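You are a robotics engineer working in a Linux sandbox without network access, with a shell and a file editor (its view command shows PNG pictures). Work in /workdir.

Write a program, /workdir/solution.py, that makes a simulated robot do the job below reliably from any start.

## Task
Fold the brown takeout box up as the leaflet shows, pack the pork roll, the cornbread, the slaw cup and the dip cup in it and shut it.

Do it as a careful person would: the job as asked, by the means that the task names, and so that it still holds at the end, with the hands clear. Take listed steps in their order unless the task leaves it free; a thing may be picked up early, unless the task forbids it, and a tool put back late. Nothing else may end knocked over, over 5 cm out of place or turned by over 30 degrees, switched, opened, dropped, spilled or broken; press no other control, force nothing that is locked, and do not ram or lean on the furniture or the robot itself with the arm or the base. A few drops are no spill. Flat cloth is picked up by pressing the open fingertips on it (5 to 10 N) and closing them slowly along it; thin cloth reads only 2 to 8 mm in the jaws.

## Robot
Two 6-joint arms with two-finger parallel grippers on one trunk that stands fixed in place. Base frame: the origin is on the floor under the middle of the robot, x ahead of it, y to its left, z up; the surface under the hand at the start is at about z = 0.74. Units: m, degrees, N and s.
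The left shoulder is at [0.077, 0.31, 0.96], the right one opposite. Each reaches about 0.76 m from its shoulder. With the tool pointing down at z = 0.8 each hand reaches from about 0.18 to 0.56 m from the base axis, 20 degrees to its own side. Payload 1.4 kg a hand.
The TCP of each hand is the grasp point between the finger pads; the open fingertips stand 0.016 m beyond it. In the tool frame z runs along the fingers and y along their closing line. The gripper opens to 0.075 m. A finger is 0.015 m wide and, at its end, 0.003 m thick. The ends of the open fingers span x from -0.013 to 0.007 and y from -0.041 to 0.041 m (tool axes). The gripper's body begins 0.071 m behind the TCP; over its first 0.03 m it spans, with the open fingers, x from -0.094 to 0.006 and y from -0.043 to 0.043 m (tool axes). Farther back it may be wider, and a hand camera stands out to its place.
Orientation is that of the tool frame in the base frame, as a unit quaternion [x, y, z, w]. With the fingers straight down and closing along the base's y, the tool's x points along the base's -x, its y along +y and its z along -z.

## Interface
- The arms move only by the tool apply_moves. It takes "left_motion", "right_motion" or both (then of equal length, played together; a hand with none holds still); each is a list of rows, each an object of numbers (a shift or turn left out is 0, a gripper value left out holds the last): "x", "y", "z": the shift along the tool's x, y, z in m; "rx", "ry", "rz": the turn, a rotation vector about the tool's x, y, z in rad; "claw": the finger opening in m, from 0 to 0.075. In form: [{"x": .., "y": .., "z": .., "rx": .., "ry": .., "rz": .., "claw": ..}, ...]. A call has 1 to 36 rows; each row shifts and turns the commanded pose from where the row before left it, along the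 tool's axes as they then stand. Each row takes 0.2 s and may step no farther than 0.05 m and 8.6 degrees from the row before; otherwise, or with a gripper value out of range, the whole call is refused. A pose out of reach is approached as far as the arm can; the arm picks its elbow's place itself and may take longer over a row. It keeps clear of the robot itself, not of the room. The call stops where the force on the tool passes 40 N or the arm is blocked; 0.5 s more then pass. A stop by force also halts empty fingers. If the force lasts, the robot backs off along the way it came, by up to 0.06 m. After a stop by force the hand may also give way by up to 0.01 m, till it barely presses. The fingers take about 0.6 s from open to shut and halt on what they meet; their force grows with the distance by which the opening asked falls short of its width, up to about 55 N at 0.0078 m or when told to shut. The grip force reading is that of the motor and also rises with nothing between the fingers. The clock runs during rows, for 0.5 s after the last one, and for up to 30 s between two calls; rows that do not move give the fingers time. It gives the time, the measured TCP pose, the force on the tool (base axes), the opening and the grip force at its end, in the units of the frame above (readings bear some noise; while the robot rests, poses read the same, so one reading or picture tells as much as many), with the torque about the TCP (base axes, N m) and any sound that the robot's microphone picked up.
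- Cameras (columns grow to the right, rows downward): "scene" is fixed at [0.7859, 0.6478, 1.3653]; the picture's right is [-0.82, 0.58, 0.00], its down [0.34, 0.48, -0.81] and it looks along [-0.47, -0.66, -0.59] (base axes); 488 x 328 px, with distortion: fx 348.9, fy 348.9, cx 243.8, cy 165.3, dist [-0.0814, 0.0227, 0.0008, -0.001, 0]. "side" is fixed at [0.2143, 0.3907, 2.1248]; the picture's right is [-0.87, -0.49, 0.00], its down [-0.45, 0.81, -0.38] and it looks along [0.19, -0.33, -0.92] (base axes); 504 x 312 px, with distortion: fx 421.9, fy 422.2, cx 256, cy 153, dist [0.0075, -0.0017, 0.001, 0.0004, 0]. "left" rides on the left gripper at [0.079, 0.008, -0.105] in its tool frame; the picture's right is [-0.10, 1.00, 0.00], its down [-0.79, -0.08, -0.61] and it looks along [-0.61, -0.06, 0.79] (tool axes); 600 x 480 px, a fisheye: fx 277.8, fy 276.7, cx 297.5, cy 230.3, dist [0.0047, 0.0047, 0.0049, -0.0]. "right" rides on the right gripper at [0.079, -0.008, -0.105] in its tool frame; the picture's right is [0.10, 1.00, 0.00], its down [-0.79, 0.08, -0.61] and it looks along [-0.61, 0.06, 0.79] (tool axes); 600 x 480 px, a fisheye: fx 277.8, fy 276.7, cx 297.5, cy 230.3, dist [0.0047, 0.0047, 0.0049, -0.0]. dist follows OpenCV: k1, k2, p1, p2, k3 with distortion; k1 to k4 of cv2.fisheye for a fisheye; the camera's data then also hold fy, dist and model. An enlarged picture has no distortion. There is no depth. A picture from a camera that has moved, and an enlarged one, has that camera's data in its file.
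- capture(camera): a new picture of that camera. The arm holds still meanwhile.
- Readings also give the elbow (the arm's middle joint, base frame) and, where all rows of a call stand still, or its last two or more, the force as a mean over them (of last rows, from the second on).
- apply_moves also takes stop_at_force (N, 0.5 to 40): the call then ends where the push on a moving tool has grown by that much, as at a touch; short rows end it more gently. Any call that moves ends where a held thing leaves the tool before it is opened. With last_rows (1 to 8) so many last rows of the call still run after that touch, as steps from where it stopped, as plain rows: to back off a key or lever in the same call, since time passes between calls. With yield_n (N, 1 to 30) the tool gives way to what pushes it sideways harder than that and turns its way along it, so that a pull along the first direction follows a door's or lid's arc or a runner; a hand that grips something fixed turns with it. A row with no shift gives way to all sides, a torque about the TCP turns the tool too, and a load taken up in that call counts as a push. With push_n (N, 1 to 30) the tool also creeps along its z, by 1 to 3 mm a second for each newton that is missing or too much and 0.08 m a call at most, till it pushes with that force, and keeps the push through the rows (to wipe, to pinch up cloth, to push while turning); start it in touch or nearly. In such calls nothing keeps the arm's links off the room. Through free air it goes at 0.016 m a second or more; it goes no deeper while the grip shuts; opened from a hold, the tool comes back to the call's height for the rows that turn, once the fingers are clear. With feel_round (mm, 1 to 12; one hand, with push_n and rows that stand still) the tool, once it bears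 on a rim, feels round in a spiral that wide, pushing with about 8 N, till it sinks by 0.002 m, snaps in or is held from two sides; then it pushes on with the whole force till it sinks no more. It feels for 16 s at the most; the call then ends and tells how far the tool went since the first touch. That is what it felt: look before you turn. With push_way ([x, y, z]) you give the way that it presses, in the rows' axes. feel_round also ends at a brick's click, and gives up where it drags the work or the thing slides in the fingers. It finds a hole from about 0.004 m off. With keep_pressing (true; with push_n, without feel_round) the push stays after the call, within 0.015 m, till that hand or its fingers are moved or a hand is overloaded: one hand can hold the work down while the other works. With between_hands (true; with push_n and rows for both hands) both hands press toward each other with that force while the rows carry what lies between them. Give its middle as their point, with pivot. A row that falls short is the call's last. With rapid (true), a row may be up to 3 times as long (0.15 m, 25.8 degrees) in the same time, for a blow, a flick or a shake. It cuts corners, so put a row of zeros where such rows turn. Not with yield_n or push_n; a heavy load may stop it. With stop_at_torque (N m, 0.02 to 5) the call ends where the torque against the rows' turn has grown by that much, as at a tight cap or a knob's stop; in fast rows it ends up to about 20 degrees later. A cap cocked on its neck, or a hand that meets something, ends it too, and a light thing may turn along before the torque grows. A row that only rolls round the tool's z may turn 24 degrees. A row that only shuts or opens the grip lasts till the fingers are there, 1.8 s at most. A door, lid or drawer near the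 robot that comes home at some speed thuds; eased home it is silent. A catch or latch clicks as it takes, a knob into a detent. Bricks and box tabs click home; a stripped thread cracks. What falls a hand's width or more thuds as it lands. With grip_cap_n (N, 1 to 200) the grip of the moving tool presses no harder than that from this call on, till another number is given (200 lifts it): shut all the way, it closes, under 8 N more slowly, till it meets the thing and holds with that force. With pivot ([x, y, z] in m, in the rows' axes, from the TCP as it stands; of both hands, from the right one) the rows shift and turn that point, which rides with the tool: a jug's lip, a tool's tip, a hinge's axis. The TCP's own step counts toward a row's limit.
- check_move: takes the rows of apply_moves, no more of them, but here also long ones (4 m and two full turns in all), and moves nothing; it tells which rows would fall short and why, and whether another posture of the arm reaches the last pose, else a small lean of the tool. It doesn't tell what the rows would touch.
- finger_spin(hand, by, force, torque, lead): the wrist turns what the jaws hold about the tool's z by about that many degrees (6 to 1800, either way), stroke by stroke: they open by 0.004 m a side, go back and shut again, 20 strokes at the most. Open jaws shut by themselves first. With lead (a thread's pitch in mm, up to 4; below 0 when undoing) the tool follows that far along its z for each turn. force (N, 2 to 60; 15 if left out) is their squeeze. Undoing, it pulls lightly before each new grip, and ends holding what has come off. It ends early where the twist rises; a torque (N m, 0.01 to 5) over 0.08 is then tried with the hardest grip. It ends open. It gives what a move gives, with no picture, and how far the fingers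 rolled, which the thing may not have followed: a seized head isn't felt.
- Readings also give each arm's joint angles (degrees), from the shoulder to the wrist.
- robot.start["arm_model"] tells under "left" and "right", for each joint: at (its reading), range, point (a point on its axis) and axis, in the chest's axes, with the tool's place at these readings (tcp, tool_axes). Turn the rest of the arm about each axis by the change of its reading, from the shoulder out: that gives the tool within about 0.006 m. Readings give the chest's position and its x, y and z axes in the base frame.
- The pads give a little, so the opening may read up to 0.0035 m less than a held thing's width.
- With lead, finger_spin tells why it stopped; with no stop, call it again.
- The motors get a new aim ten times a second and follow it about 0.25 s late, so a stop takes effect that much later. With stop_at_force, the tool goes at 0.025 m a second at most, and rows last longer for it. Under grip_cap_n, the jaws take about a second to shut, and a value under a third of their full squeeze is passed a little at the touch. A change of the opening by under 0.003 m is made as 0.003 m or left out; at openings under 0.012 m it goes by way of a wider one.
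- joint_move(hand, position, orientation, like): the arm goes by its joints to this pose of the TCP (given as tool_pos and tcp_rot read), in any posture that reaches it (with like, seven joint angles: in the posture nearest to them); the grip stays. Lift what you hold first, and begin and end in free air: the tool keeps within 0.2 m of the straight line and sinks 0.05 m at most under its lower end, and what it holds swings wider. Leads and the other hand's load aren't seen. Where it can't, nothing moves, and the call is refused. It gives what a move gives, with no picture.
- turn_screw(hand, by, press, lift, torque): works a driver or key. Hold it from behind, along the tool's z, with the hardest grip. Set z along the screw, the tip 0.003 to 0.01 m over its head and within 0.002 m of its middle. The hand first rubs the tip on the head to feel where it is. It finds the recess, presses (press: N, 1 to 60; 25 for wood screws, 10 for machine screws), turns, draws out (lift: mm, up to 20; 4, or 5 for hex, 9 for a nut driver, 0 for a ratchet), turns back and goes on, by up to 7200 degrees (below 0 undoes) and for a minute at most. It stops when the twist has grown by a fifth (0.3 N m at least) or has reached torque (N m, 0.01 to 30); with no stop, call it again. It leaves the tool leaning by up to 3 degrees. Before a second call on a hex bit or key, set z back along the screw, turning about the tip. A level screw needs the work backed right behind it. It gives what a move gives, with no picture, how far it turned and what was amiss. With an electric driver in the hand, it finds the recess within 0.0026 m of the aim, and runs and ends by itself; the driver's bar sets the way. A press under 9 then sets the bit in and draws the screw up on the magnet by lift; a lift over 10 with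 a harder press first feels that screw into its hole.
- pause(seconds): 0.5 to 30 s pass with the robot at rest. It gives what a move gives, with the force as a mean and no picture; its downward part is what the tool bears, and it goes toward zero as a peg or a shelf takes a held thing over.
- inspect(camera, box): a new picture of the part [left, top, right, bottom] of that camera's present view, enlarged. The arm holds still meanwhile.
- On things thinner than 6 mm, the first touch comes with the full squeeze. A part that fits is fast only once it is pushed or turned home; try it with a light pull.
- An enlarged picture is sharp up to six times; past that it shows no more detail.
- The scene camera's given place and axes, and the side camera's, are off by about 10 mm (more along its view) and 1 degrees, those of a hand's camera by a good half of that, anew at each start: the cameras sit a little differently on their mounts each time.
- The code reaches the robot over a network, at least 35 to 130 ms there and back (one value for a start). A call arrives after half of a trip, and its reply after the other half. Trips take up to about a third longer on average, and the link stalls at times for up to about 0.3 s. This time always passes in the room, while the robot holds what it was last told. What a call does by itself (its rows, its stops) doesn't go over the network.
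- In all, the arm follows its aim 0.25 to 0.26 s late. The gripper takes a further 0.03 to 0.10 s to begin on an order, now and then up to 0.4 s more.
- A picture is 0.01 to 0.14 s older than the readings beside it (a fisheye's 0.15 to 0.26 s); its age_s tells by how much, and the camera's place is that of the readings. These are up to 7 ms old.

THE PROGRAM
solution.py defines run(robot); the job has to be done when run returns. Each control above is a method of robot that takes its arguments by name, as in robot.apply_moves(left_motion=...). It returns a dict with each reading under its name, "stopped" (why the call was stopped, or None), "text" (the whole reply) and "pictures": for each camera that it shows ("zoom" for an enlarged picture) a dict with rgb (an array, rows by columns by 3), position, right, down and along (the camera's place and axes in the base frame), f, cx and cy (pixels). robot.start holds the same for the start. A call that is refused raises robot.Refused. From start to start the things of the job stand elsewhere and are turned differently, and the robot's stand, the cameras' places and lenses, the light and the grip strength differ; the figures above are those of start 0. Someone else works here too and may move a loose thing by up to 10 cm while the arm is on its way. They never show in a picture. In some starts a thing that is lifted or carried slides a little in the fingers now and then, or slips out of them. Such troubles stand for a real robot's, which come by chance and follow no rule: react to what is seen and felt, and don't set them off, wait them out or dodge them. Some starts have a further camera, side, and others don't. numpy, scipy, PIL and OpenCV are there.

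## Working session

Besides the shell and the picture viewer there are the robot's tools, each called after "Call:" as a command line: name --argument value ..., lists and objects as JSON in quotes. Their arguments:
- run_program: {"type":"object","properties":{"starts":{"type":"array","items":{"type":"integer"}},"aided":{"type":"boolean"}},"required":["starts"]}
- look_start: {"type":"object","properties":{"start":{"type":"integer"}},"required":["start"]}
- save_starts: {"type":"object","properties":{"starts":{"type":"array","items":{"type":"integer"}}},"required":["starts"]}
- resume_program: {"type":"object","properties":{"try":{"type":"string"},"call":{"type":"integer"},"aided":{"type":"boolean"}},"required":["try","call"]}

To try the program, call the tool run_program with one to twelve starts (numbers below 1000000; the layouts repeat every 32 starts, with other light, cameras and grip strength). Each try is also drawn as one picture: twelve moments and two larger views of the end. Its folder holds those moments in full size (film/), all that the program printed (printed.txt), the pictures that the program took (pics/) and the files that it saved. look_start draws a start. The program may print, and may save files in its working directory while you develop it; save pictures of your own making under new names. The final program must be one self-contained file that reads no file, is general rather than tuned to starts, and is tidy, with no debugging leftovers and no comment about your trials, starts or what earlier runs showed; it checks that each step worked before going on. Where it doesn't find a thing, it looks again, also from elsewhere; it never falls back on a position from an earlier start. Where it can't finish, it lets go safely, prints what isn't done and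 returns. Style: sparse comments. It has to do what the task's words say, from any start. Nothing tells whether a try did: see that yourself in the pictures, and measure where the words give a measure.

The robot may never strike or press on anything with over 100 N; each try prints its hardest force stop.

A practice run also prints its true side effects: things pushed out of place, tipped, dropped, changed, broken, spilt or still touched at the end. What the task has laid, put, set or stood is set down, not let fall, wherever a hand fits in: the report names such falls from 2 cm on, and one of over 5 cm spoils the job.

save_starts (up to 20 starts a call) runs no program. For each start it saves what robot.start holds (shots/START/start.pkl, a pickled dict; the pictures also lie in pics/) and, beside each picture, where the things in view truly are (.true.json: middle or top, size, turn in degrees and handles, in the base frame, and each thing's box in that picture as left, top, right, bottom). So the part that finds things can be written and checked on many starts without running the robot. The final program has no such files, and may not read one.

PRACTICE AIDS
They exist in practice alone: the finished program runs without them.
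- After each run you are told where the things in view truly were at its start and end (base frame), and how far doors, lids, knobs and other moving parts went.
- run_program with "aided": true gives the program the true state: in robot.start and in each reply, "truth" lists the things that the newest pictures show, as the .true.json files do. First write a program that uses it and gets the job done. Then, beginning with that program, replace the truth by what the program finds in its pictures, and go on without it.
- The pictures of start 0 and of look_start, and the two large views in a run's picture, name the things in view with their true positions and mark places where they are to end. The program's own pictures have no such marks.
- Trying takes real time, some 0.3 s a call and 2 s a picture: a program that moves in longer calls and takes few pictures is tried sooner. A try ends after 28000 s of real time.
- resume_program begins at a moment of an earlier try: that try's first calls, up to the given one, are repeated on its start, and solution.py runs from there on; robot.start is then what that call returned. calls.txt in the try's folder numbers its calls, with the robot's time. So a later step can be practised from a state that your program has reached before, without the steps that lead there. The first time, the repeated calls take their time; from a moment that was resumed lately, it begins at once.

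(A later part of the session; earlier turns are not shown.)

```bash
cd /workdir && cat dbg/dbg.py; cat mock_src.py; cat t_pk2.py t_gl.py
```

```text
import pickle, time, sys, traceback, resource
np.set_printoptions(suppress=True, linewidth=220, precision=1)
LOG = None
SETTLE = open("settle.txt", "w", buffering=1)
TAP = None
def log(*a):
    global LOG
    LOG = LOG or open('log.txt', 'w')
    print(re.sub(r' +', ' ', ' '.join(str(x) for x in a)).replace('[ ', '['), file=LOG, flush=True)
LONG = {'back wall': 'back', 'right back ear': 'near back ear', 'right side': 'near', 'left back ear': 'far back ear', 'lid': 'lid', 'left side': 'far', 'right lid wing': 'near wing', 'front wall': 'front',
        'left lid wing': 'far wing', 'right front ear': 'near front ear', 'wall top': 'top', 'inner wall': 'inner', 'left front ear': 'far front ear', 'lid flap': 'flap'}
def abbr(n): return ''.join(w[0] for w in n.split()) if ' ' in n else n
class Tap:
    def __init__(s, robot, n=0):
        s.r, s.start, s.Refused, s.n, s.t = robot, robot.start, robot.Refused, n, 0
        s.now, s.known, s.off, s.last = {}, {}, None, robot.start
        s.take(robot.start, True)
        for p in s.start.get('pictures', {}).values(): p['call'] = 0
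    def take(s, r, moved):
        if moved: s.now = {}
        for t in r.get('truth') or []:
            if t['name'] == 'brown takeout box': s.now['box'] = (*t['centre'][:2], t['yaw'], t['tilt'])
            elif 'now' in t: s.now[LONG[t['name'][18:]]] = t['now']
            elif t['name'] in Food.KINDS: s.now[t['name']] = (*t['centre'], t['yaw'], t['tilt'])
        s.known.update(s.now)
    def __getattr__(s, name):
        def call(**kw):
            try: r = getattr(s.r, name)(**kw)
            except s.Refused as e:
                log('REFUSED', name, e); raise
            s.n += 1; s.last = r; s.t = r.get('t', s.t)
            s.take(r, name not in ('capture', 'inspect'))
            for p in (r.get('pictures') or {}).values(): p['call'] = s.n
            if name not in ('capture', 'inspect'):
                x = ' | '.join(l for l in r['text'].split('\n') if not l.startswith(('t:', 'left_', 'right_', 'left joints', 'right joints', 'chest', 'stops so far', 'truth')))[:330]
                if r.get('stopped') or 'heard' in x or 'out of reach' in x or name == 'joint_move': log('  !!', s.n, name, x)
            return r
        return call
def tstr(name=None):
    o = TAP.now; b = o.get('box')
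    out = f"<{b[0]*1000:.0f} {b[1]*1000:.0f} {b[2] % 360:.0f}{' t%d' % b[3] if b[3] else ''}> " if b else ''
    keys = [k for k in NAMES if k in o and (k in name if isinstance(name, (list, tuple)) else k == name if name else abs(o[k]) > 1.6)]
    return out + ' '.join(f'{abbr(k)}={o[k]:.0f}' for k in keys)
def fstr(name):
    f = TAP.now.get(name)
    return '<%.0f %.0f %.0f %.0f t%.0f>' % (f[0] * 1000, f[1] * 1000, f[2] * 1000, f[3], f[4]) if f else '<?>'
def say(arm, t, tip, slid):
    names = CHAIN if t.name == 'inner' else ['back', 'lid'] if t.name == 'lid' else ['back', 'lid', 'flap'] if isinstance(t, Cage) else [t.name]
    rel = {'near': ['near front ear'], 'far': ['far front ear']}.get(t.name, [t.name.split()[0]] if 'ear' in t.name.split() else ['back', 'lid'] if 'wing' in t.name else list(WALLS + FRONT_EARS) if t.name == 'inner' else [])
    if SAY: SAY(arm, t)
    log('    ', TAP.n, abbr(t.name), ' '.join('%.0f' % t.box.angles[n] for n in names), 'err', np.round((arm.pos - tip) @ t.box.R * 1000).astype(int), 'pin', np.round((slid @ t.box.R * 1000)[:2]).astype(int), tstr(list(names) + rel))
def st(tag, p, a):
    c, Q = a.pose(a.q); w = a.width; s = np.sign(Q[:, 1] @ p.M[:, 0]); d = Q[:, 1] * s * (w / 2 + 0.001)
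    O = p.box.bent({p.name: 0}).hinge(p.name)[0]; c = c + Q[:, 0] * p.corner
    f = lambda v: '(%.1f %.1f)' % tuple(((v - O) @ p.M * 1000)[::2])
    log('    ', TAP.n, tag, 'A', f(c - d), 'B', f(c + d), 'phi %.1f' % np.degrees(np.arcsin(unit(d)[2])), 'w %.1f' % (w * 1e3), 'sq', a.squeeze, 'F %.0f' % norm(vec(*a.reply.get(a.name + '_wrist_force', ZERO))), tstr(CHAIN if p.name == 'inner' else p.name))
class Pk(pickle.Pickler):
    def persistent_id(s, o):
        if isinstance(o, type) and globals().get(o.__name__) is o and o.__module__ == Box.__module__: return o.__name__
        if o is TAP and o is not None: return 'TAP'
class Un(pickle.Unpickler):
    def persistent_load(s, k): return globals()[k]
NOTES = None
def note(kind, **data):
    global NOTES
    NOTES = NOTES or open('notes.pkl', 'wb')
    if 'shots' in data: data['shots'] = [(*s.args, {k: v for k, v in s.lens.items() if k != 'rgb'}) for s in data['shots']]
    Pk(NOTES).dump(dict(data, kind=kind, call=TAP.n, truth=dict(TAP.now), known=dict(TAP.known), off=TAP.off)); NOTES.flush()
OVERRIDE = True
def true_pose():
    b = TAP.now.get('box')
    return None if b is None or TAP.off is None else vec(*b[:3]) + TAP.off
def judge(cell, seen):
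    box, p = cell.box, true_pose()
    if p is None:
        log('  LOOK', TAP.n, seen, box.pose * [1000, 1000, 1], ' '.join('%s=%.0f' % (abbr(k), v) for k, v in box.angles.items() if v)); return seen
    e = box.pose - p; e[2] = wrap(e[2])
    bad = norm(e[:2]) > 0.008 or abs(e[2]) > 2.5 or not seen
    true = dict(TAP.now)
    if 'top' in true and 'inner' in true: true['inner'] += true['top'] - box.angles['top']
    else: true.pop('inner', None)
    true.pop('top', None)
    wrong = [k for k in NAMES if k in true and abs(true[k] - box.angles[k]) > (8 if k != 'inner' or true[k] < 120 else 30)]
    log('  LOOK', TAP.n, seen, 'err', e * [1000, 1000, 1], ' '.join('%s=%.0f/%s' % (abbr(k), v, '%.0f' % true[k] if k in true else '?') for k, v in box.angles.items() if v or abs(true.get(k, 0)) > 2), 'WRONG' * bool(bad or wrong), wrong or '')
    if OVERRIDE:
        if bad: box.set(*p)
        box.angles.update({k: true[k] for k in wrong})
        return True
    return seen
def judge_food(cell, name, found, near, spread, floor):
    f = TAP.now.get(name)
    if TAP.off is None and 'box' in TAP.known:
        TAP.off = cell.box.pose - TAP.known['box'][:3]; TAP.off[2] = wrap(TAP.off[2]); log('  off', TAP.off * [1000, 1000, 1])
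    if f is None:
        log('  FOOD', TAP.n, name, found and found.pose * [1000, 1000, 1], found and '%.2f %.0f' % found.fit); return found
    true = Food(name, *(vec(*f[:2]) + TAP.off[:2]), f[3], floor)
    there = (np.abs(true.c - near)[:2] < spread).all()
    e = None
    if found:
        e = found.pose - true.pose; per = true.turns()[1]; e[2] = 0 if true.round else (e[2] + per / 2) % per - per / 2
    bad = there != bool(found) and (not found or norm(e[:2]) > 0.015) or found and (norm(e[:2]) > 0.015 or abs(e[2]) > 10)
    log('  FOOD', TAP.n, name, 'err', None if e is None else e * [1000, 1000, 1], found and '%.2f %.0f' % found.fit, 'WRONG' * bool(bad), '' if there else 'not there')
    return (true if there else None) if bad and OVERRIDE else found
class Halt(Exception): pass
HALT = lambda job, step: False
def checkpoint(job, step):
    log('== %s (try %d) call %d t %.0f cpu %.0f' % (step, job.tries[step] + 1, TAP.n, TAP.t, time.process_time()), job.box.pose * [1000, 1000, 1])
    with open('ck_%d.pkl' % TAP.n, 'wb') as f:
        pics = job.lenses; job.lenses = {k: dict(p, rgb=np.broadcast_to(np.uint8(0), p['rgb'].shape).shape) for k, p in pics.items()}
        Pk(f).dump((job, TAP.n, TAP.off, TAP.known, RANDOM.bit_generator.state)); job.lenses = pics
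    if HALT(job, step): raise Halt()
def load_job(path):
    job, TAP.n, TAP.off, TAP.known, RANDOM.bit_generator.state = Un(open(path, 'rb')).load()
    for step in STEPS: job.tries.setdefault(step, 0); job.shunned.setdefault(step, [])
    job.lenses = {k: dict(p, rgb=np.zeros(p['rgb'], np.uint8)) for k, p in job.lenses.items()}
    return job
RESUME = SAY = None
VARY = lambda down, inward, edge: (inward, edge)
EXTRA = None
_print = print
def print(*a, **k):
    if 'file' not in k: log('PRINT', *a)
    _print(*a, **k)
def run(robot):
    global TAP
    TAP = Tap(robot)
    global RESUME
    if isinstance(RESUME, dict): RESUME = next((p for t, p in RESUME.items() if abs(t - robot.start['t']) < 1.01), None)
    job = load_job(RESUME) if RESUME else Job(TAP)
    try:
        try:
            if not RESUME: job.survey()
            EXTRA(job) if EXTRA else job.work()
        except (Failed, robot.Refused) as reason:
            print(f'Stopped: {reason}. Not done: {", ".join(job.left())}.')
            job.free_hands()
    except Halt: pass
    except Exception: log(traceback.format_exc())
    log('END call', TAP.n, 't', TAP.t, 'cpu %.0f' % time.process_time(), 'mem', resource.getrusage(0).ru_maxrss // 1024, ' '.join('%s=%.0f' % (abbr(k), TAP.known[k]) for k in NAMES if k in TAP.known))
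def layout_of(start):
    lay = pickle.load(open('/workdir/layouts.pkl', 'rb'))
    c = next(t for t in start['truth'] if t['name'] == 'brown takeout box')
    return min(lay if isinstance(lay, dict) else range(len(lay)), key=lambda n: norm(vec(*lay[n]['box'][:2]) - c['centre'][:2]) + abs(wrap(lay[n]['box'][2] - c['yaw'])) / 300)
import copy
import re
from collections import namedtuple

import cv2
import numpy as np
from scipy.optimize import least_squares
from scipy.spatial.transform import Rotation as Rot

TABLE = 0.74
CARD = 0.003
WIDE = 0.075
UP = np.array([0.0, 0.0, 1.0])
ZERO = np.zeros(3)
TIP = np.array([0.0, 0.0, 0.016])
WRIST = np.array([0.0447, 0.0, 0.182])
UPPER, FORE, HAND = 0.264, 0.2522, 0.074
GAINS = np.array([80.0, 80, 80, 10, 10, 10])
LIMITS = np.array([[-148, -88, 16, -88, -88, -118], [173, 118, 175, 88, 88, 118]])
SIDE = {'left': 1, 'right': -1}
RANDOM = np.random.default_rng(1)


class Failed(Exception):
    pass


def vec(*v):
    return np.array(v, float)


def combos(*axes):
    return [a.ravel() for a in np.meshgrid(*axes)]


def norm(v):
    return np.linalg.norm(v, axis=-1)


def unit(v):
    v = np.asarray(v, float)
    return v / np.maximum(norm(v), 1e-12)[..., None]


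def capped(v, most):
    return v * min(1.0, most / max(norm(v), 1e-9))


def expm(v):
    return cv2.Rodrigues(np.asarray(v, float))[0]


def logm(R):
    return Rot.from_matrix(R).as_rotvec()


def sind(a):
    return np.sin(np.radians(a))


def cosd(a):
    return np.cos(np.radians(a))


def about(k, a):
    R = np.zeros(np.shape(a) + (3, 3))
    i, j = (k + 1) % 3, (k + 2) % 3
    R[..., k, k] = 1
    R[..., i, i] = R[..., j, j] = cosd(a)
    R[..., j, i] = sind(a)
    R[..., i, j] = -R[..., j, i]
    return R


def rx(a):
    return about(0, a)


def ry(a):
    return about(1, a)


def rz(a):
    return about(2, a)


def hor(az):
    return rz(az)[..., 0]


def lean(az, tilt):
    """Direction that is tilted from straight down toward the azimuth."""
    return (rz(az) @ ry(180 - np.asarray(tilt)))[..., 2]


def frame(z, x):
    """Tool axes from the fingers' direction and the camera's side."""
    z = unit(z)
    y = unit(np.cross(z, x))
    return np.stack([np.cross(y, z), y, z + 0 * y], -1)


def azimuth(v):
    return np.degrees(np.arctan2(v[..., 1], v[..., 0]))


def wrap(a):
    return (a + 180) % 360 - 180


def shoulder(name):
    return vec(0.06, 0.3 * SIDE[name], 0.96)


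def ik(name, tip, R):
    """Joint angles for fingertip poses, and the reach left over."""
    w = tip - R @ WRIST - shoulder(name)
    a = azimuth(w)
    L = rz(-a) @ R
    yaw = np.degrees(np.arcsin(np.clip(L[..., 1, 2], -1, 1)))
    pitch = np.degrees(np.arctan2(L[..., 0, 2], L[..., 2, 2])) % 360
    r = norm(w[..., :2]) - 0.02 - HAND * sind(pitch)
    h = w[..., 2] - HAND * cosd(pitch)
    d = np.hypot(r, h)
    el = np.arccos(np.clip((d * d - UPPER ** 2 - FORE ** 2) / (2 * UPPER * FORE), -1, 1))
    sh = np.degrees(np.arctan2(r, h) - np.arctan2(FORE * np.sin(el), UPPER + FORE * np.cos(el)))
    el = np.degrees(el) + 13.76
    roll = azimuth((rx(yaw) @ ry(-pitch) @ L)[..., 0])
    return np.stack([a, sh, el, pitch - sh - el, yaw, roll], -1), UPPER + FORE - d


def links(name, q):
    """Shoulder, elbow, wrist joints and fingertip, and the tool's axes."""
    a, sh, el, bend, yaw, roll = np.moveaxis(q, -1, 0)
    A = rz(a)
    pts = [shoulder(name) + A[..., 0] * 0.02]
    for length, angle in ((UPPER, sh), (FORE, sh + el - 13.76), (HAND, sh + el + bend)):
        pts.append(pts[-1] + (A @ ry(angle))[..., 2] * length)
    R = A @ ry(sh + el + bend) @ rx(-yaw) @ rz(roll)
    return pts + [pts[-1] + R @ WRIST], R


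def fk(name, q):
    pts, R = links(name, q)
    return pts[-1], R


def jacobian(name, q):
    """Fingertip shift and turn for each joint's turn."""
    pts, R = links(name, q)
    A = rz(q[..., 0])
    axes = [A[..., 2], A[..., 1], A[..., 1], A[..., 1], -(A @ ry(q[..., 1:4].sum(-1)))[..., 0], R[..., 2]]
    points = [shoulder(name), *pts[:4], pts[3]]
    return np.stack([np.concatenate([np.cross(a, pts[4] - p), a], -1) for a, p in zip(axes, points)], -1)


def loaded(name, q, force):
    """The angles that the soft joints must be asked for to push with this force."""
    return q + np.degrees(force @ jacobian(name, q)[..., :3, :] / GAINS)


def slack(q):
    return np.minimum(q - LIMITS[0], LIMITS[1] - q).min(-1)


def mirrored(points):
    return [(-x, y) for x, y in points[::-1]]


def both_halves(points):
    return points + mirrored(points)


def make_panels():
    """Parent, hinge point, way out from the hinge and outline of each panel on the flat blank."""
    ear = [(104.8, 88.3), (152.5, 88.3), (152.5, 128), (142.3, 147.7), (104.8, 147.7)]
    wing = [(97, 150.7), (106, 152.4), (115, 158.7), (124, 169), (133, 182.7), (141.5, 200.4), (141.5, 293), (97, 310)]
    side = [(101.6, -88.8), (154.4, -88.8), (154.4, 88.8), (101.6, 88.8)]
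    table = {
        'base': (None, (0, 0), (0, 1), both_halves([(101.6, -91.5), (101.6, 91.8)])),
        'front': ('base', (0, -91.5), (0, -1), both_halves([(102.6, -144.6), (102.6, -91.5)])),
        'top': ('front', (0, -144.6), (0, -1), both_halves([(99, -151.3), (99, -144.6)])),
        'inner': ('top', (0, -151.3), (0, -1), both_halves([(95.9, -202), (98.7, -151.3)])),
        'back': ('base', (0, 91.8), (0, 1), both_halves([(101.1, 91.8), (101.1, 144.7)])),
        'lid': ('back', (0, 144.7), (0, 1), both_halves([(97.2, 144.7), (97.2, 317.6)])),
        'flap': ('lid', (0, 317.6), (0, 1), both_halves([(91.5, 317.6), (80, 362)])),
    }
    for name, s, turn in (('near', 1, list), ('far', -1, mirrored)):
        table[name] = 'base', (s * 101.6, 0), (s, 0), turn(side)
        table[name + ' back ear'] = name, (s * 128.6, 88.3), (0, 1), turn(ear)
        table[name + ' front ear'] = name, (s * 128.6, -88.3), (0, -1), turn([(x, -y) for x, y in ear[::-1]])
        table[name + ' wing'] = 'lid', (s * 97, 247), (s, 0), turn(wing)
    return {name: (parent, vec(*hinge, 0) / 1000, vec(*out, 0), np.c_[outline, np.zeros(len(outline))] / 1000)
            for name, (parent, hinge, out, outline) in table.items()}


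PANELS = make_panels()
CHAIN = 'front', 'top', 'inner'
WALLS, FRONT_EARS, BACK_EARS = ('near', 'far'), ('far front ear', 'near front ear'), ('far back ear', 'near back ear')
EARS, TUCKS = FRONT_EARS + BACK_EARS, ('far wing', 'near wing', 'flap')


def rim_of(outline, gap):
< truncated lines 349-2750 >
... for name in self.in_the_way(claimed[0]) if claimed else ():
                self.shelve(name, claimed)
            self.shunned[step].pop()
            if norm(goal.c - self.box.c) < 0.012 and abs(wrap(goal.yaw - self.box.yaw)) < 3:
                return
            self.move_box(goal)

    def places(self, name):
        """Where the food goes in the box: the pork roll along the back, the rest in a row before it."""
        taken = {other: x for other, (x, *_) in self.packed.items()}
        if name == 'pork roll':
            spots = [(0, 0.053)]
        elif name == 'dip cup':
            spots = [((taken['cornbread'] + taken['slaw cup']) / 2, -0.034)]
        else:
            spots = [(x, -0.034) for x in (-0.057, 0.057) if x * taken.get('cornbread', 0) <= 0]
        return [Food(name, *self.box.w(x, y, 0)[:2], self.box.yaw, TABLE + CARD) for x, y in spots]

    def pack(self):
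        for name in [name for name in Food.KINDS if name in self.foods]:
            if plan_carry(self.arms, self.foods[name], self.places(name), self.box, self.things([name])).merit < 0.3:
                self.shelve(name, [[]])
            arm = self.carry(name, self.places(name))
            self.find_packed(name, [arm])

    def find_packed(self, name, hands=None):
        """Looks for the food in the box; tells whether it is there."""
        found = self.spot(name, self.shots(self.box.w(PANELS['base'][3]), hands), self.box.c, 0.1, TABLE + CARD)
        if found and (np.abs(self.box.b(found.c)[:2]) < 0.075).all():
            self.packed[name] = *self.box.b(found.c)[:2], found.yaw - self.box.yaw
            del self.foods[name]
            log('   packed', name, vec(*self.packed[name]) * [1000, 1000, 1])  #D
        elif hands:
            raise Failed(f'the {name} is not to be seen in the box')
        return name in self.packed

    def do(self, step):
        if self.flat(step, self.box):
            self.lift(step, self.least[step])
        self.least[step] = min(14, self.least[step] + 5)
        if step == 'top':
            self.clicks += self.lock_front()
            self.locked = self.box.angles['top'] == LOCKED['top']
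        else:
            {'pack': self.pack, 'back': self.lift_lid, 'shut': self.shut}.get(step, lambda: self.fold(step))()

    def free_hands(self):
        """Takes the load off both hands and draws them back from whatever they touch."""
        for arm in self.arms:
            arm.bias, arm.burden = np.zeros(6), ZERO
            arm.take_stock()
        for arm in sorted(self.arms, key=lambda a: -a.pos[2]):
            if arm.pos[2] < TABLE + 0.06 or room(arm, arm.q, self.box, self.things(), (), arm.width) < 0.025:
                try:
                    withdraw(arm, min(WIDE, arm.width + 0.02) if arm.width > 0.0015 else None, 4)
                except Failed:
                    continue

    def recover(self, step):
        """Finds out how the box and the foods stand after some trouble."""
        self.free_hands()
        if step in CHAIN:
            self.see_front(0.04)
        else:
            self.look(lineage(step)[::-1] if step in EARS else {'shut': ['back', 'lid'], 'pack': []}.get(step, [step]), 0.04)
        shots = self.foods and self.shots(np.concatenate([food.c + hor(vec(0, 90, 180, 270)) * 0.1 for food in self.foods.values()]))
        for name, food in list(self.foods.items()):
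            found = self.spot(name, shots, food.c, 0.015)
            if found:
                self.foods[name] = found
            elif not (self.locked and self.find_packed(name)):
                self.find_foods([name], food.c, 0.16)

    def attempt(self, step):
        self.focus = vec(0, 0.2 if step in LID_STEPS else 0, 0.02)
        if self.tries[step] >= TRIES or self.troubles >= TROUBLES:
            raise Failed(f'the step "{step}" does not succeed')
        if self.tries[step] >= 2:
            self.shunned[step].append(self.box.pose)
        try:
            self.arrange(step)
            self.tries[step] += 1
            self.do(step)
        except Failed as reason:
            print(f'Trouble at the step "{step}": {reason}')
            self.troubles += 1
            self.recover(step)

    def work(self):
        while self.stage < len(STAGES):
            step = next((step for step in STAGES[self.stage] if not self.done(step)), None)
            if step:
                checkpoint(self, step)  #D
                self.attempt(step)
            else:
                self.stage += 1


def run(robot):
    job = Job(robot)
    try:
        job.survey()
        job.work()
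    except (Failed, robot.Refused) as reason:
        print(f'Stopped: {reason}. Not done: {", ".join(job.left())}.')
        job.free_hands()


import pickle, time, sys, traceback, resource
np.set_printoptions(suppress=True, linewidth=220, precision=1)
LOG = None
SETTLE = open("settle.txt", "w", buffering=1)
TAP = None
def log(*a):
    global LOG
    LOG = LOG or open('log.txt', 'w')
    print(re.sub(r' +', ' ', ' '.join(str(x) for x in a)).replace('[ ', '['), file=LOG, flush=True)
LONG = {'back wall': 'back', 'right back ear': 'near back ear', 'right side': 'near', 'left back ear': 'far back ear', 'lid': 'lid', 'left side': 'far', 'right lid wing': 'near wing', 'front wall': 'front',
        'left lid wing': 'far wing', 'right front ear': 'near front ear', 'wall top': 'top', 'inner wall': 'inner', 'left front ear': 'far front ear', 'lid flap': 'flap'}
def abbr(n): return ''.join(w[0] for w in n.split()) if ' ' in n else n
class Tap:
    def __init__(s, robot, n=0):
        s.r, s.start, s.Refused, s.n, s.t = robot, robot.start, robot.Refused, n, 0
        s.now, s.known, s.off, s.last = {}, {}, None, robot.start
        s.take(robot.start, True)
        for p in s.start.get('pictures', {}).values(): p['call'] = 0
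    def take(s, r, moved):
        if moved: s.now = {}
        for t in r.get('truth') or []:
            if t['name'] == 'brown takeout box': s.now['box'] = (*t['centre'][:2], t['yaw'], t['tilt'])
            elif 'now' in t: s.now[LONG[t['name'][18:]]] = t['now']
            elif t['name'] in Food.KINDS: s.now[t['name']] = (*t['centre'], t['yaw'], t['tilt'])
        s.known.update(s.now)
    def __getattr__(s, name):
        def call(**kw):
            try: r = getattr(s.r, name)(**kw)
            except s.Refused as e:
                log('REFUSED', name, e); raise
            s.n += 1; s.last = r; s.t = r.get('t', s.t)
            s.take(r, name not in ('capture', 'inspect'))
            for p in (r.get('pictures') or {}).values(): p['call'] = s.n
            if name not in ('capture', 'inspect'):
                x = ' | '.join(l for l in r['text'].split('\n') if not l.startswith(('t:', 'left_', 'right_', 'left joints', 'right joints', 'chest', 'stops so far', 'truth')))[:330]
                if r.get('stopped') or 'heard' in x or 'out of reach' in x or name == 'joint_move': log('  !!', s.n, name, x)
            return r
        return call
def tstr(name=None):
    o = TAP.now; b = o.get('box')
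    out = f"<{b[0]*1000:.0f} {b[1]*1000:.0f} {b[2] % 360:.0f}{' t%d' % b[3] if b[3] else ''}> " if b else ''
    keys = [k for k in NAMES if k in o and (k in name if isinstance(name, (list, tuple)) else k == name if name else abs(o[k]) > 1.6)]
    return out + ' '.join(f'{abbr(k)}={o[k]:.0f}' for k in keys)
def fstr(name):
    f = TAP.now.get(name)
    return '<%.0f %.0f %.0f %.0f t%.0f>' % (f[0] * 1000, f[1] * 1000, f[2] * 1000, f[3], f[4]) if f else '<?>'
def say(arm, t, tip, slid):
    names = CHAIN if t.name == 'inner' else ['back', 'lid'] if t.name == 'lid' else ['back', 'lid', 'flap'] if isinstance(t, Cage) else [t.name]
    rel = {'near': ['near front ear'], 'far': ['far front ear']}.get(t.name, [t.name.split()[0]] if 'ear' in t.name.split() else ['back', 'lid'] if 'wing' in t.name else list(WALLS + FRONT_EARS) if t.name == 'inner' else [])
    if SAY: SAY(arm, t)
    log('    ', TAP.n, abbr(t.name), ' '.join('%.0f' % t.box.angles[n] for n in names), 'err', np.round((arm.pos - tip) @ t.box.R * 1000).astype(int), 'pin', np.round((slid @ t.box.R * 1000)[:2]).astype(int), tstr(list(names) + rel))
def st(tag, p, a):
    c, Q = a.pose(a.q); w = a.width; s = np.sign(Q[:, 1] @ p.M[:, 0]); d = Q[:, 1] * s * (w / 2 + 0.001)
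    O = p.box.bent({p.name: 0}).hinge(p.name)[0]; c = c + Q[:, 0] * p.corner
    f = lambda v: '(%.1f %.1f)' % tuple(((v - O) @ p.M * 1000)[::2])
    log('    ', TAP.n, tag, 'A', f(c - d), 'B', f(c + d), 'phi %.1f' % np.degrees(np.arcsin(unit(d)[2])), 'w %.1f' % (w * 1e3), 'sq', a.squeeze, 'F %.0f' % norm(vec(*a.reply.get(a.name + '_wrist_force', ZERO))), tstr(CHAIN if p.name == 'inner' else p.name))
class Pk(pickle.Pickler):
    def persistent_id(s, o):
        if isinstance(o, type) and globals().get(o.__name__) is o and o.__module__ == Box.__module__: return o.__name__
        if o is TAP and o is not None: return 'TAP'
class Un(pickle.Unpickler):
    def persistent_load(s, k): return globals()[k]
NOTES = None
def note(kind, **data):
    global NOTES
    NOTES = NOTES or open('notes.pkl', 'wb')
    if 'shots' in data: data['shots'] = [(*s.args, {k: v for k, v in s.lens.items() if k != 'rgb'}) for s in data['shots']]
    Pk(NOTES).dump(dict(data, kind=kind, call=TAP.n, truth=dict(TAP.now), known=dict(TAP.known), off=TAP.off)); NOTES.flush()
OVERRIDE = True
def true_pose():
    b = TAP.now.get('box')
    return None if b is None or TAP.off is None else vec(*b[:3]) + TAP.off
def judge(cell, seen):
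    box, p = cell.box, true_pose()
    if p is None:
        log('  LOOK', TAP.n, seen, box.pose * [1000, 1000, 1], ' '.join('%s=%.0f' % (abbr(k), v) for k, v in box.angles.items() if v)); return seen
    e = box.pose - p; e[2] = wrap(e[2])
    bad = norm(e[:2]) > 0.008 or abs(e[2]) > 2.5 or not seen
    true = dict(TAP.now)
    if 'top' in true and 'inner' in true: true['inner'] += true['top'] - box.angles['top']
    else: true.pop('inner', None)
    true.pop('top', None)
    wrong = [k for k in NAMES if k in true and abs(true[k] - box.angles[k]) > (8 if k != 'inner' or true[k] < 120 else 30)]
    log('  LOOK', TAP.n, seen, 'err', e * [1000, 1000, 1], ' '.join('%s=%.0f/%s' % (abbr(k), v, '%.0f' % true[k] if k in true else '?') for k, v in box.angles.items() if v or abs(true.get(k, 0)) > 2), 'WRONG' * bool(bad or wrong), wrong or '')
    if OVERRIDE:
        if bad: box.set(*p)
        box.angles.update({k: true[k] for k in wrong})
        return True
    return seen
def judge_food(cell, name, found, near, spread, floor):
    f = TAP.now.get(name)
    if TAP.off is None and 'box' in TAP.known:
        TAP.off = cell.box.pose - TAP.known['box'][:3]; TAP.off[2] = wrap(TAP.off[2]); log('  off', TAP.off * [1000, 1000, 1])
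    if f is None:
        log('  FOOD', TAP.n, name, found and found.pose * [1000, 1000, 1], found and '%.2f %.0f' % found.fit); return found
    true = Food(name, *(vec(*f[:2]) + TAP.off[:2]), f[3], floor)
    there = (np.abs(true.c - near)[:2] < spread).all()
    e = None
    if found:
        e = found.pose - true.pose; per = true.turns()[1]; e[2] = 0 if true.round else (e[2] + per / 2) % per - per / 2
    bad = there != bool(found) and (not found or norm(e[:2]) > 0.015) or found and (norm(e[:2]) > 0.015 or abs(e[2]) > 10)
    log('  FOOD', TAP.n, name, 'err', None if e is None else e * [1000, 1000, 1], found and '%.2f %.0f' % found.fit, 'WRONG' * bool(bad), '' if there else 'not there')
    return (true if there else None) if bad and OVERRIDE else found
class Halt(Exception): pass
HALT = lambda job, step: False
def checkpoint(job, step):
    log('== %s (try %d) call %d t %.0f cpu %.0f' % (step, job.tries[step] + 1, TAP.n, TAP.t, time.process_time()), job.box.pose * [1000, 1000, 1])
    with open('ck_%d.pkl' % TAP.n, 'wb') as f:
        pics = job.lenses; job.lenses = {k: dict(p, rgb=np.broadcast_to(np.uint8(0), p['rgb'].shape).shape) for k, p in pics.items()}
        Pk(f).dump((job, TAP.n, TAP.off, TAP.known, RANDOM.bit_generator.state)); job.lenses = pics
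    if HALT(job, step): raise Halt()
def load_job(path):
    job, TAP.n, TAP.off, TAP.known, RANDOM.bit_generator.state = Un(open(path, 'rb')).load()
    for step in STEPS: job.tries.setdefault(step, 0); job.shunned.setdefault(step, [])
    job.lenses = {k: dict(p, rgb=np.zeros(p['rgb'], np.uint8)) for k, p in job.lenses.items()}
    return job
RESUME = SAY = None
VARY = lambda down, inward, edge: (inward, edge)
EXTRA = None
_print = print
def print(*a, **k):
    if 'file' not in k: log('PRINT', *a)
    _print(*a, **k)
def run(robot):
    global TAP
    TAP = Tap(robot)
    global RESUME
    if isinstance(RESUME, dict): RESUME = next((p for t, p in RESUME.items() if abs(t - robot.start['t']) < 1.01), None)
    job = load_job(RESUME) if RESUME else Job(TAP)
    try:
        try:
            if not RESUME: job.survey()
            EXTRA(job) if EXTRA else job.work()
        except (Failed, robot.Refused) as reason:
            print(f'Stopped: {reason}. Not done: {", ".join(job.left())}.')
            job.free_hands()
    except Halt: pass
    except Exception: log(traceback.format_exc())
    log('END call', TAP.n, 't', TAP.t, 'cpu %.0f' % time.process_time(), 'mem', resource.getrusage(0).ru_maxrss // 1024, ' '.join('%s=%.0f' % (abbr(k), TAP.known[k]) for k in NAMES if k in TAP.known))
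def layout_of(start):
    lay = pickle.load(open('/workdir/layouts.pkl', 'rb'))
    c = next(t for t in start['truth'] if t['name'] == 'brown takeout box')
    return min(lay if isinstance(lay, dict) else range(len(lay)), key=lambda n: norm(vec(*lay[n]['box'][:2]) - c['centre'][:2]) + abs(wrap(lay[n]['box'][2] - c['yaw'])) / 300)
from t_food import *
for run,call in [('097_start11',513),('097_start11',627),('097_start22',677),('097_start27',888)]:
    for n in notes(run,['food']):
        if n['call']!=call or n['name']!='pork roll': continue
        f,e,shots,t=replay(n)
        print(run,call,locate(t,shots,(0.006,0.006,5),(0.007,0.005),300,n['box'].slabs()), t.pose*[1000,1000,1])
        for sh in shots:
            print('   ',['%s %.1f: %.2f/%d'%(tint,w,np.nanmean(sh.read(tint,P)),np.isfinite(sh.read(tint,P)).sum()) for tint,P,w in t.marks(sh.eye,0.005)], sh.gains if hasattr(sh,'gains') else sh.args[3], sample(sh.rgb,sh.uv(t.w(0.024,0.009,0.038)[None])))
from nt import *
for n in notes('097_start22',['glance']):
    if n['call']<1115: continue
    sh=shots_of(n)[0].without(n['things'])
    box=n['box'].bent({})
    print(n['call'], {k:round(v) for k,v in box.angles.items() if v}, outline_share(box,[sh]))
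    im=np.uint8(np.clip(sh.rgb,0,255)).copy()
    im=cv2.resize(im,None,fx=2,fy=2)
    hid=sh.hidden.repeat(12,0).repeat(12,1)[:im.shape[0],:im.shape[1]]
    im[hid]=im[hid]*0.6+np.array([0,0,80])
    P,N,o=box.contour(sh.eye)
    off,pix=find_edges(sh,'card',P,N,0.005)
    for uv,of in zip(sh.uv(P),off): cv2.circle(im,tuple(np.int32(uv*2+0.5)),2,(0,255,0) if abs(of)<0.002 else (255,0,0),-1)
    Image.fromarray(im).save('m.png'); break
```

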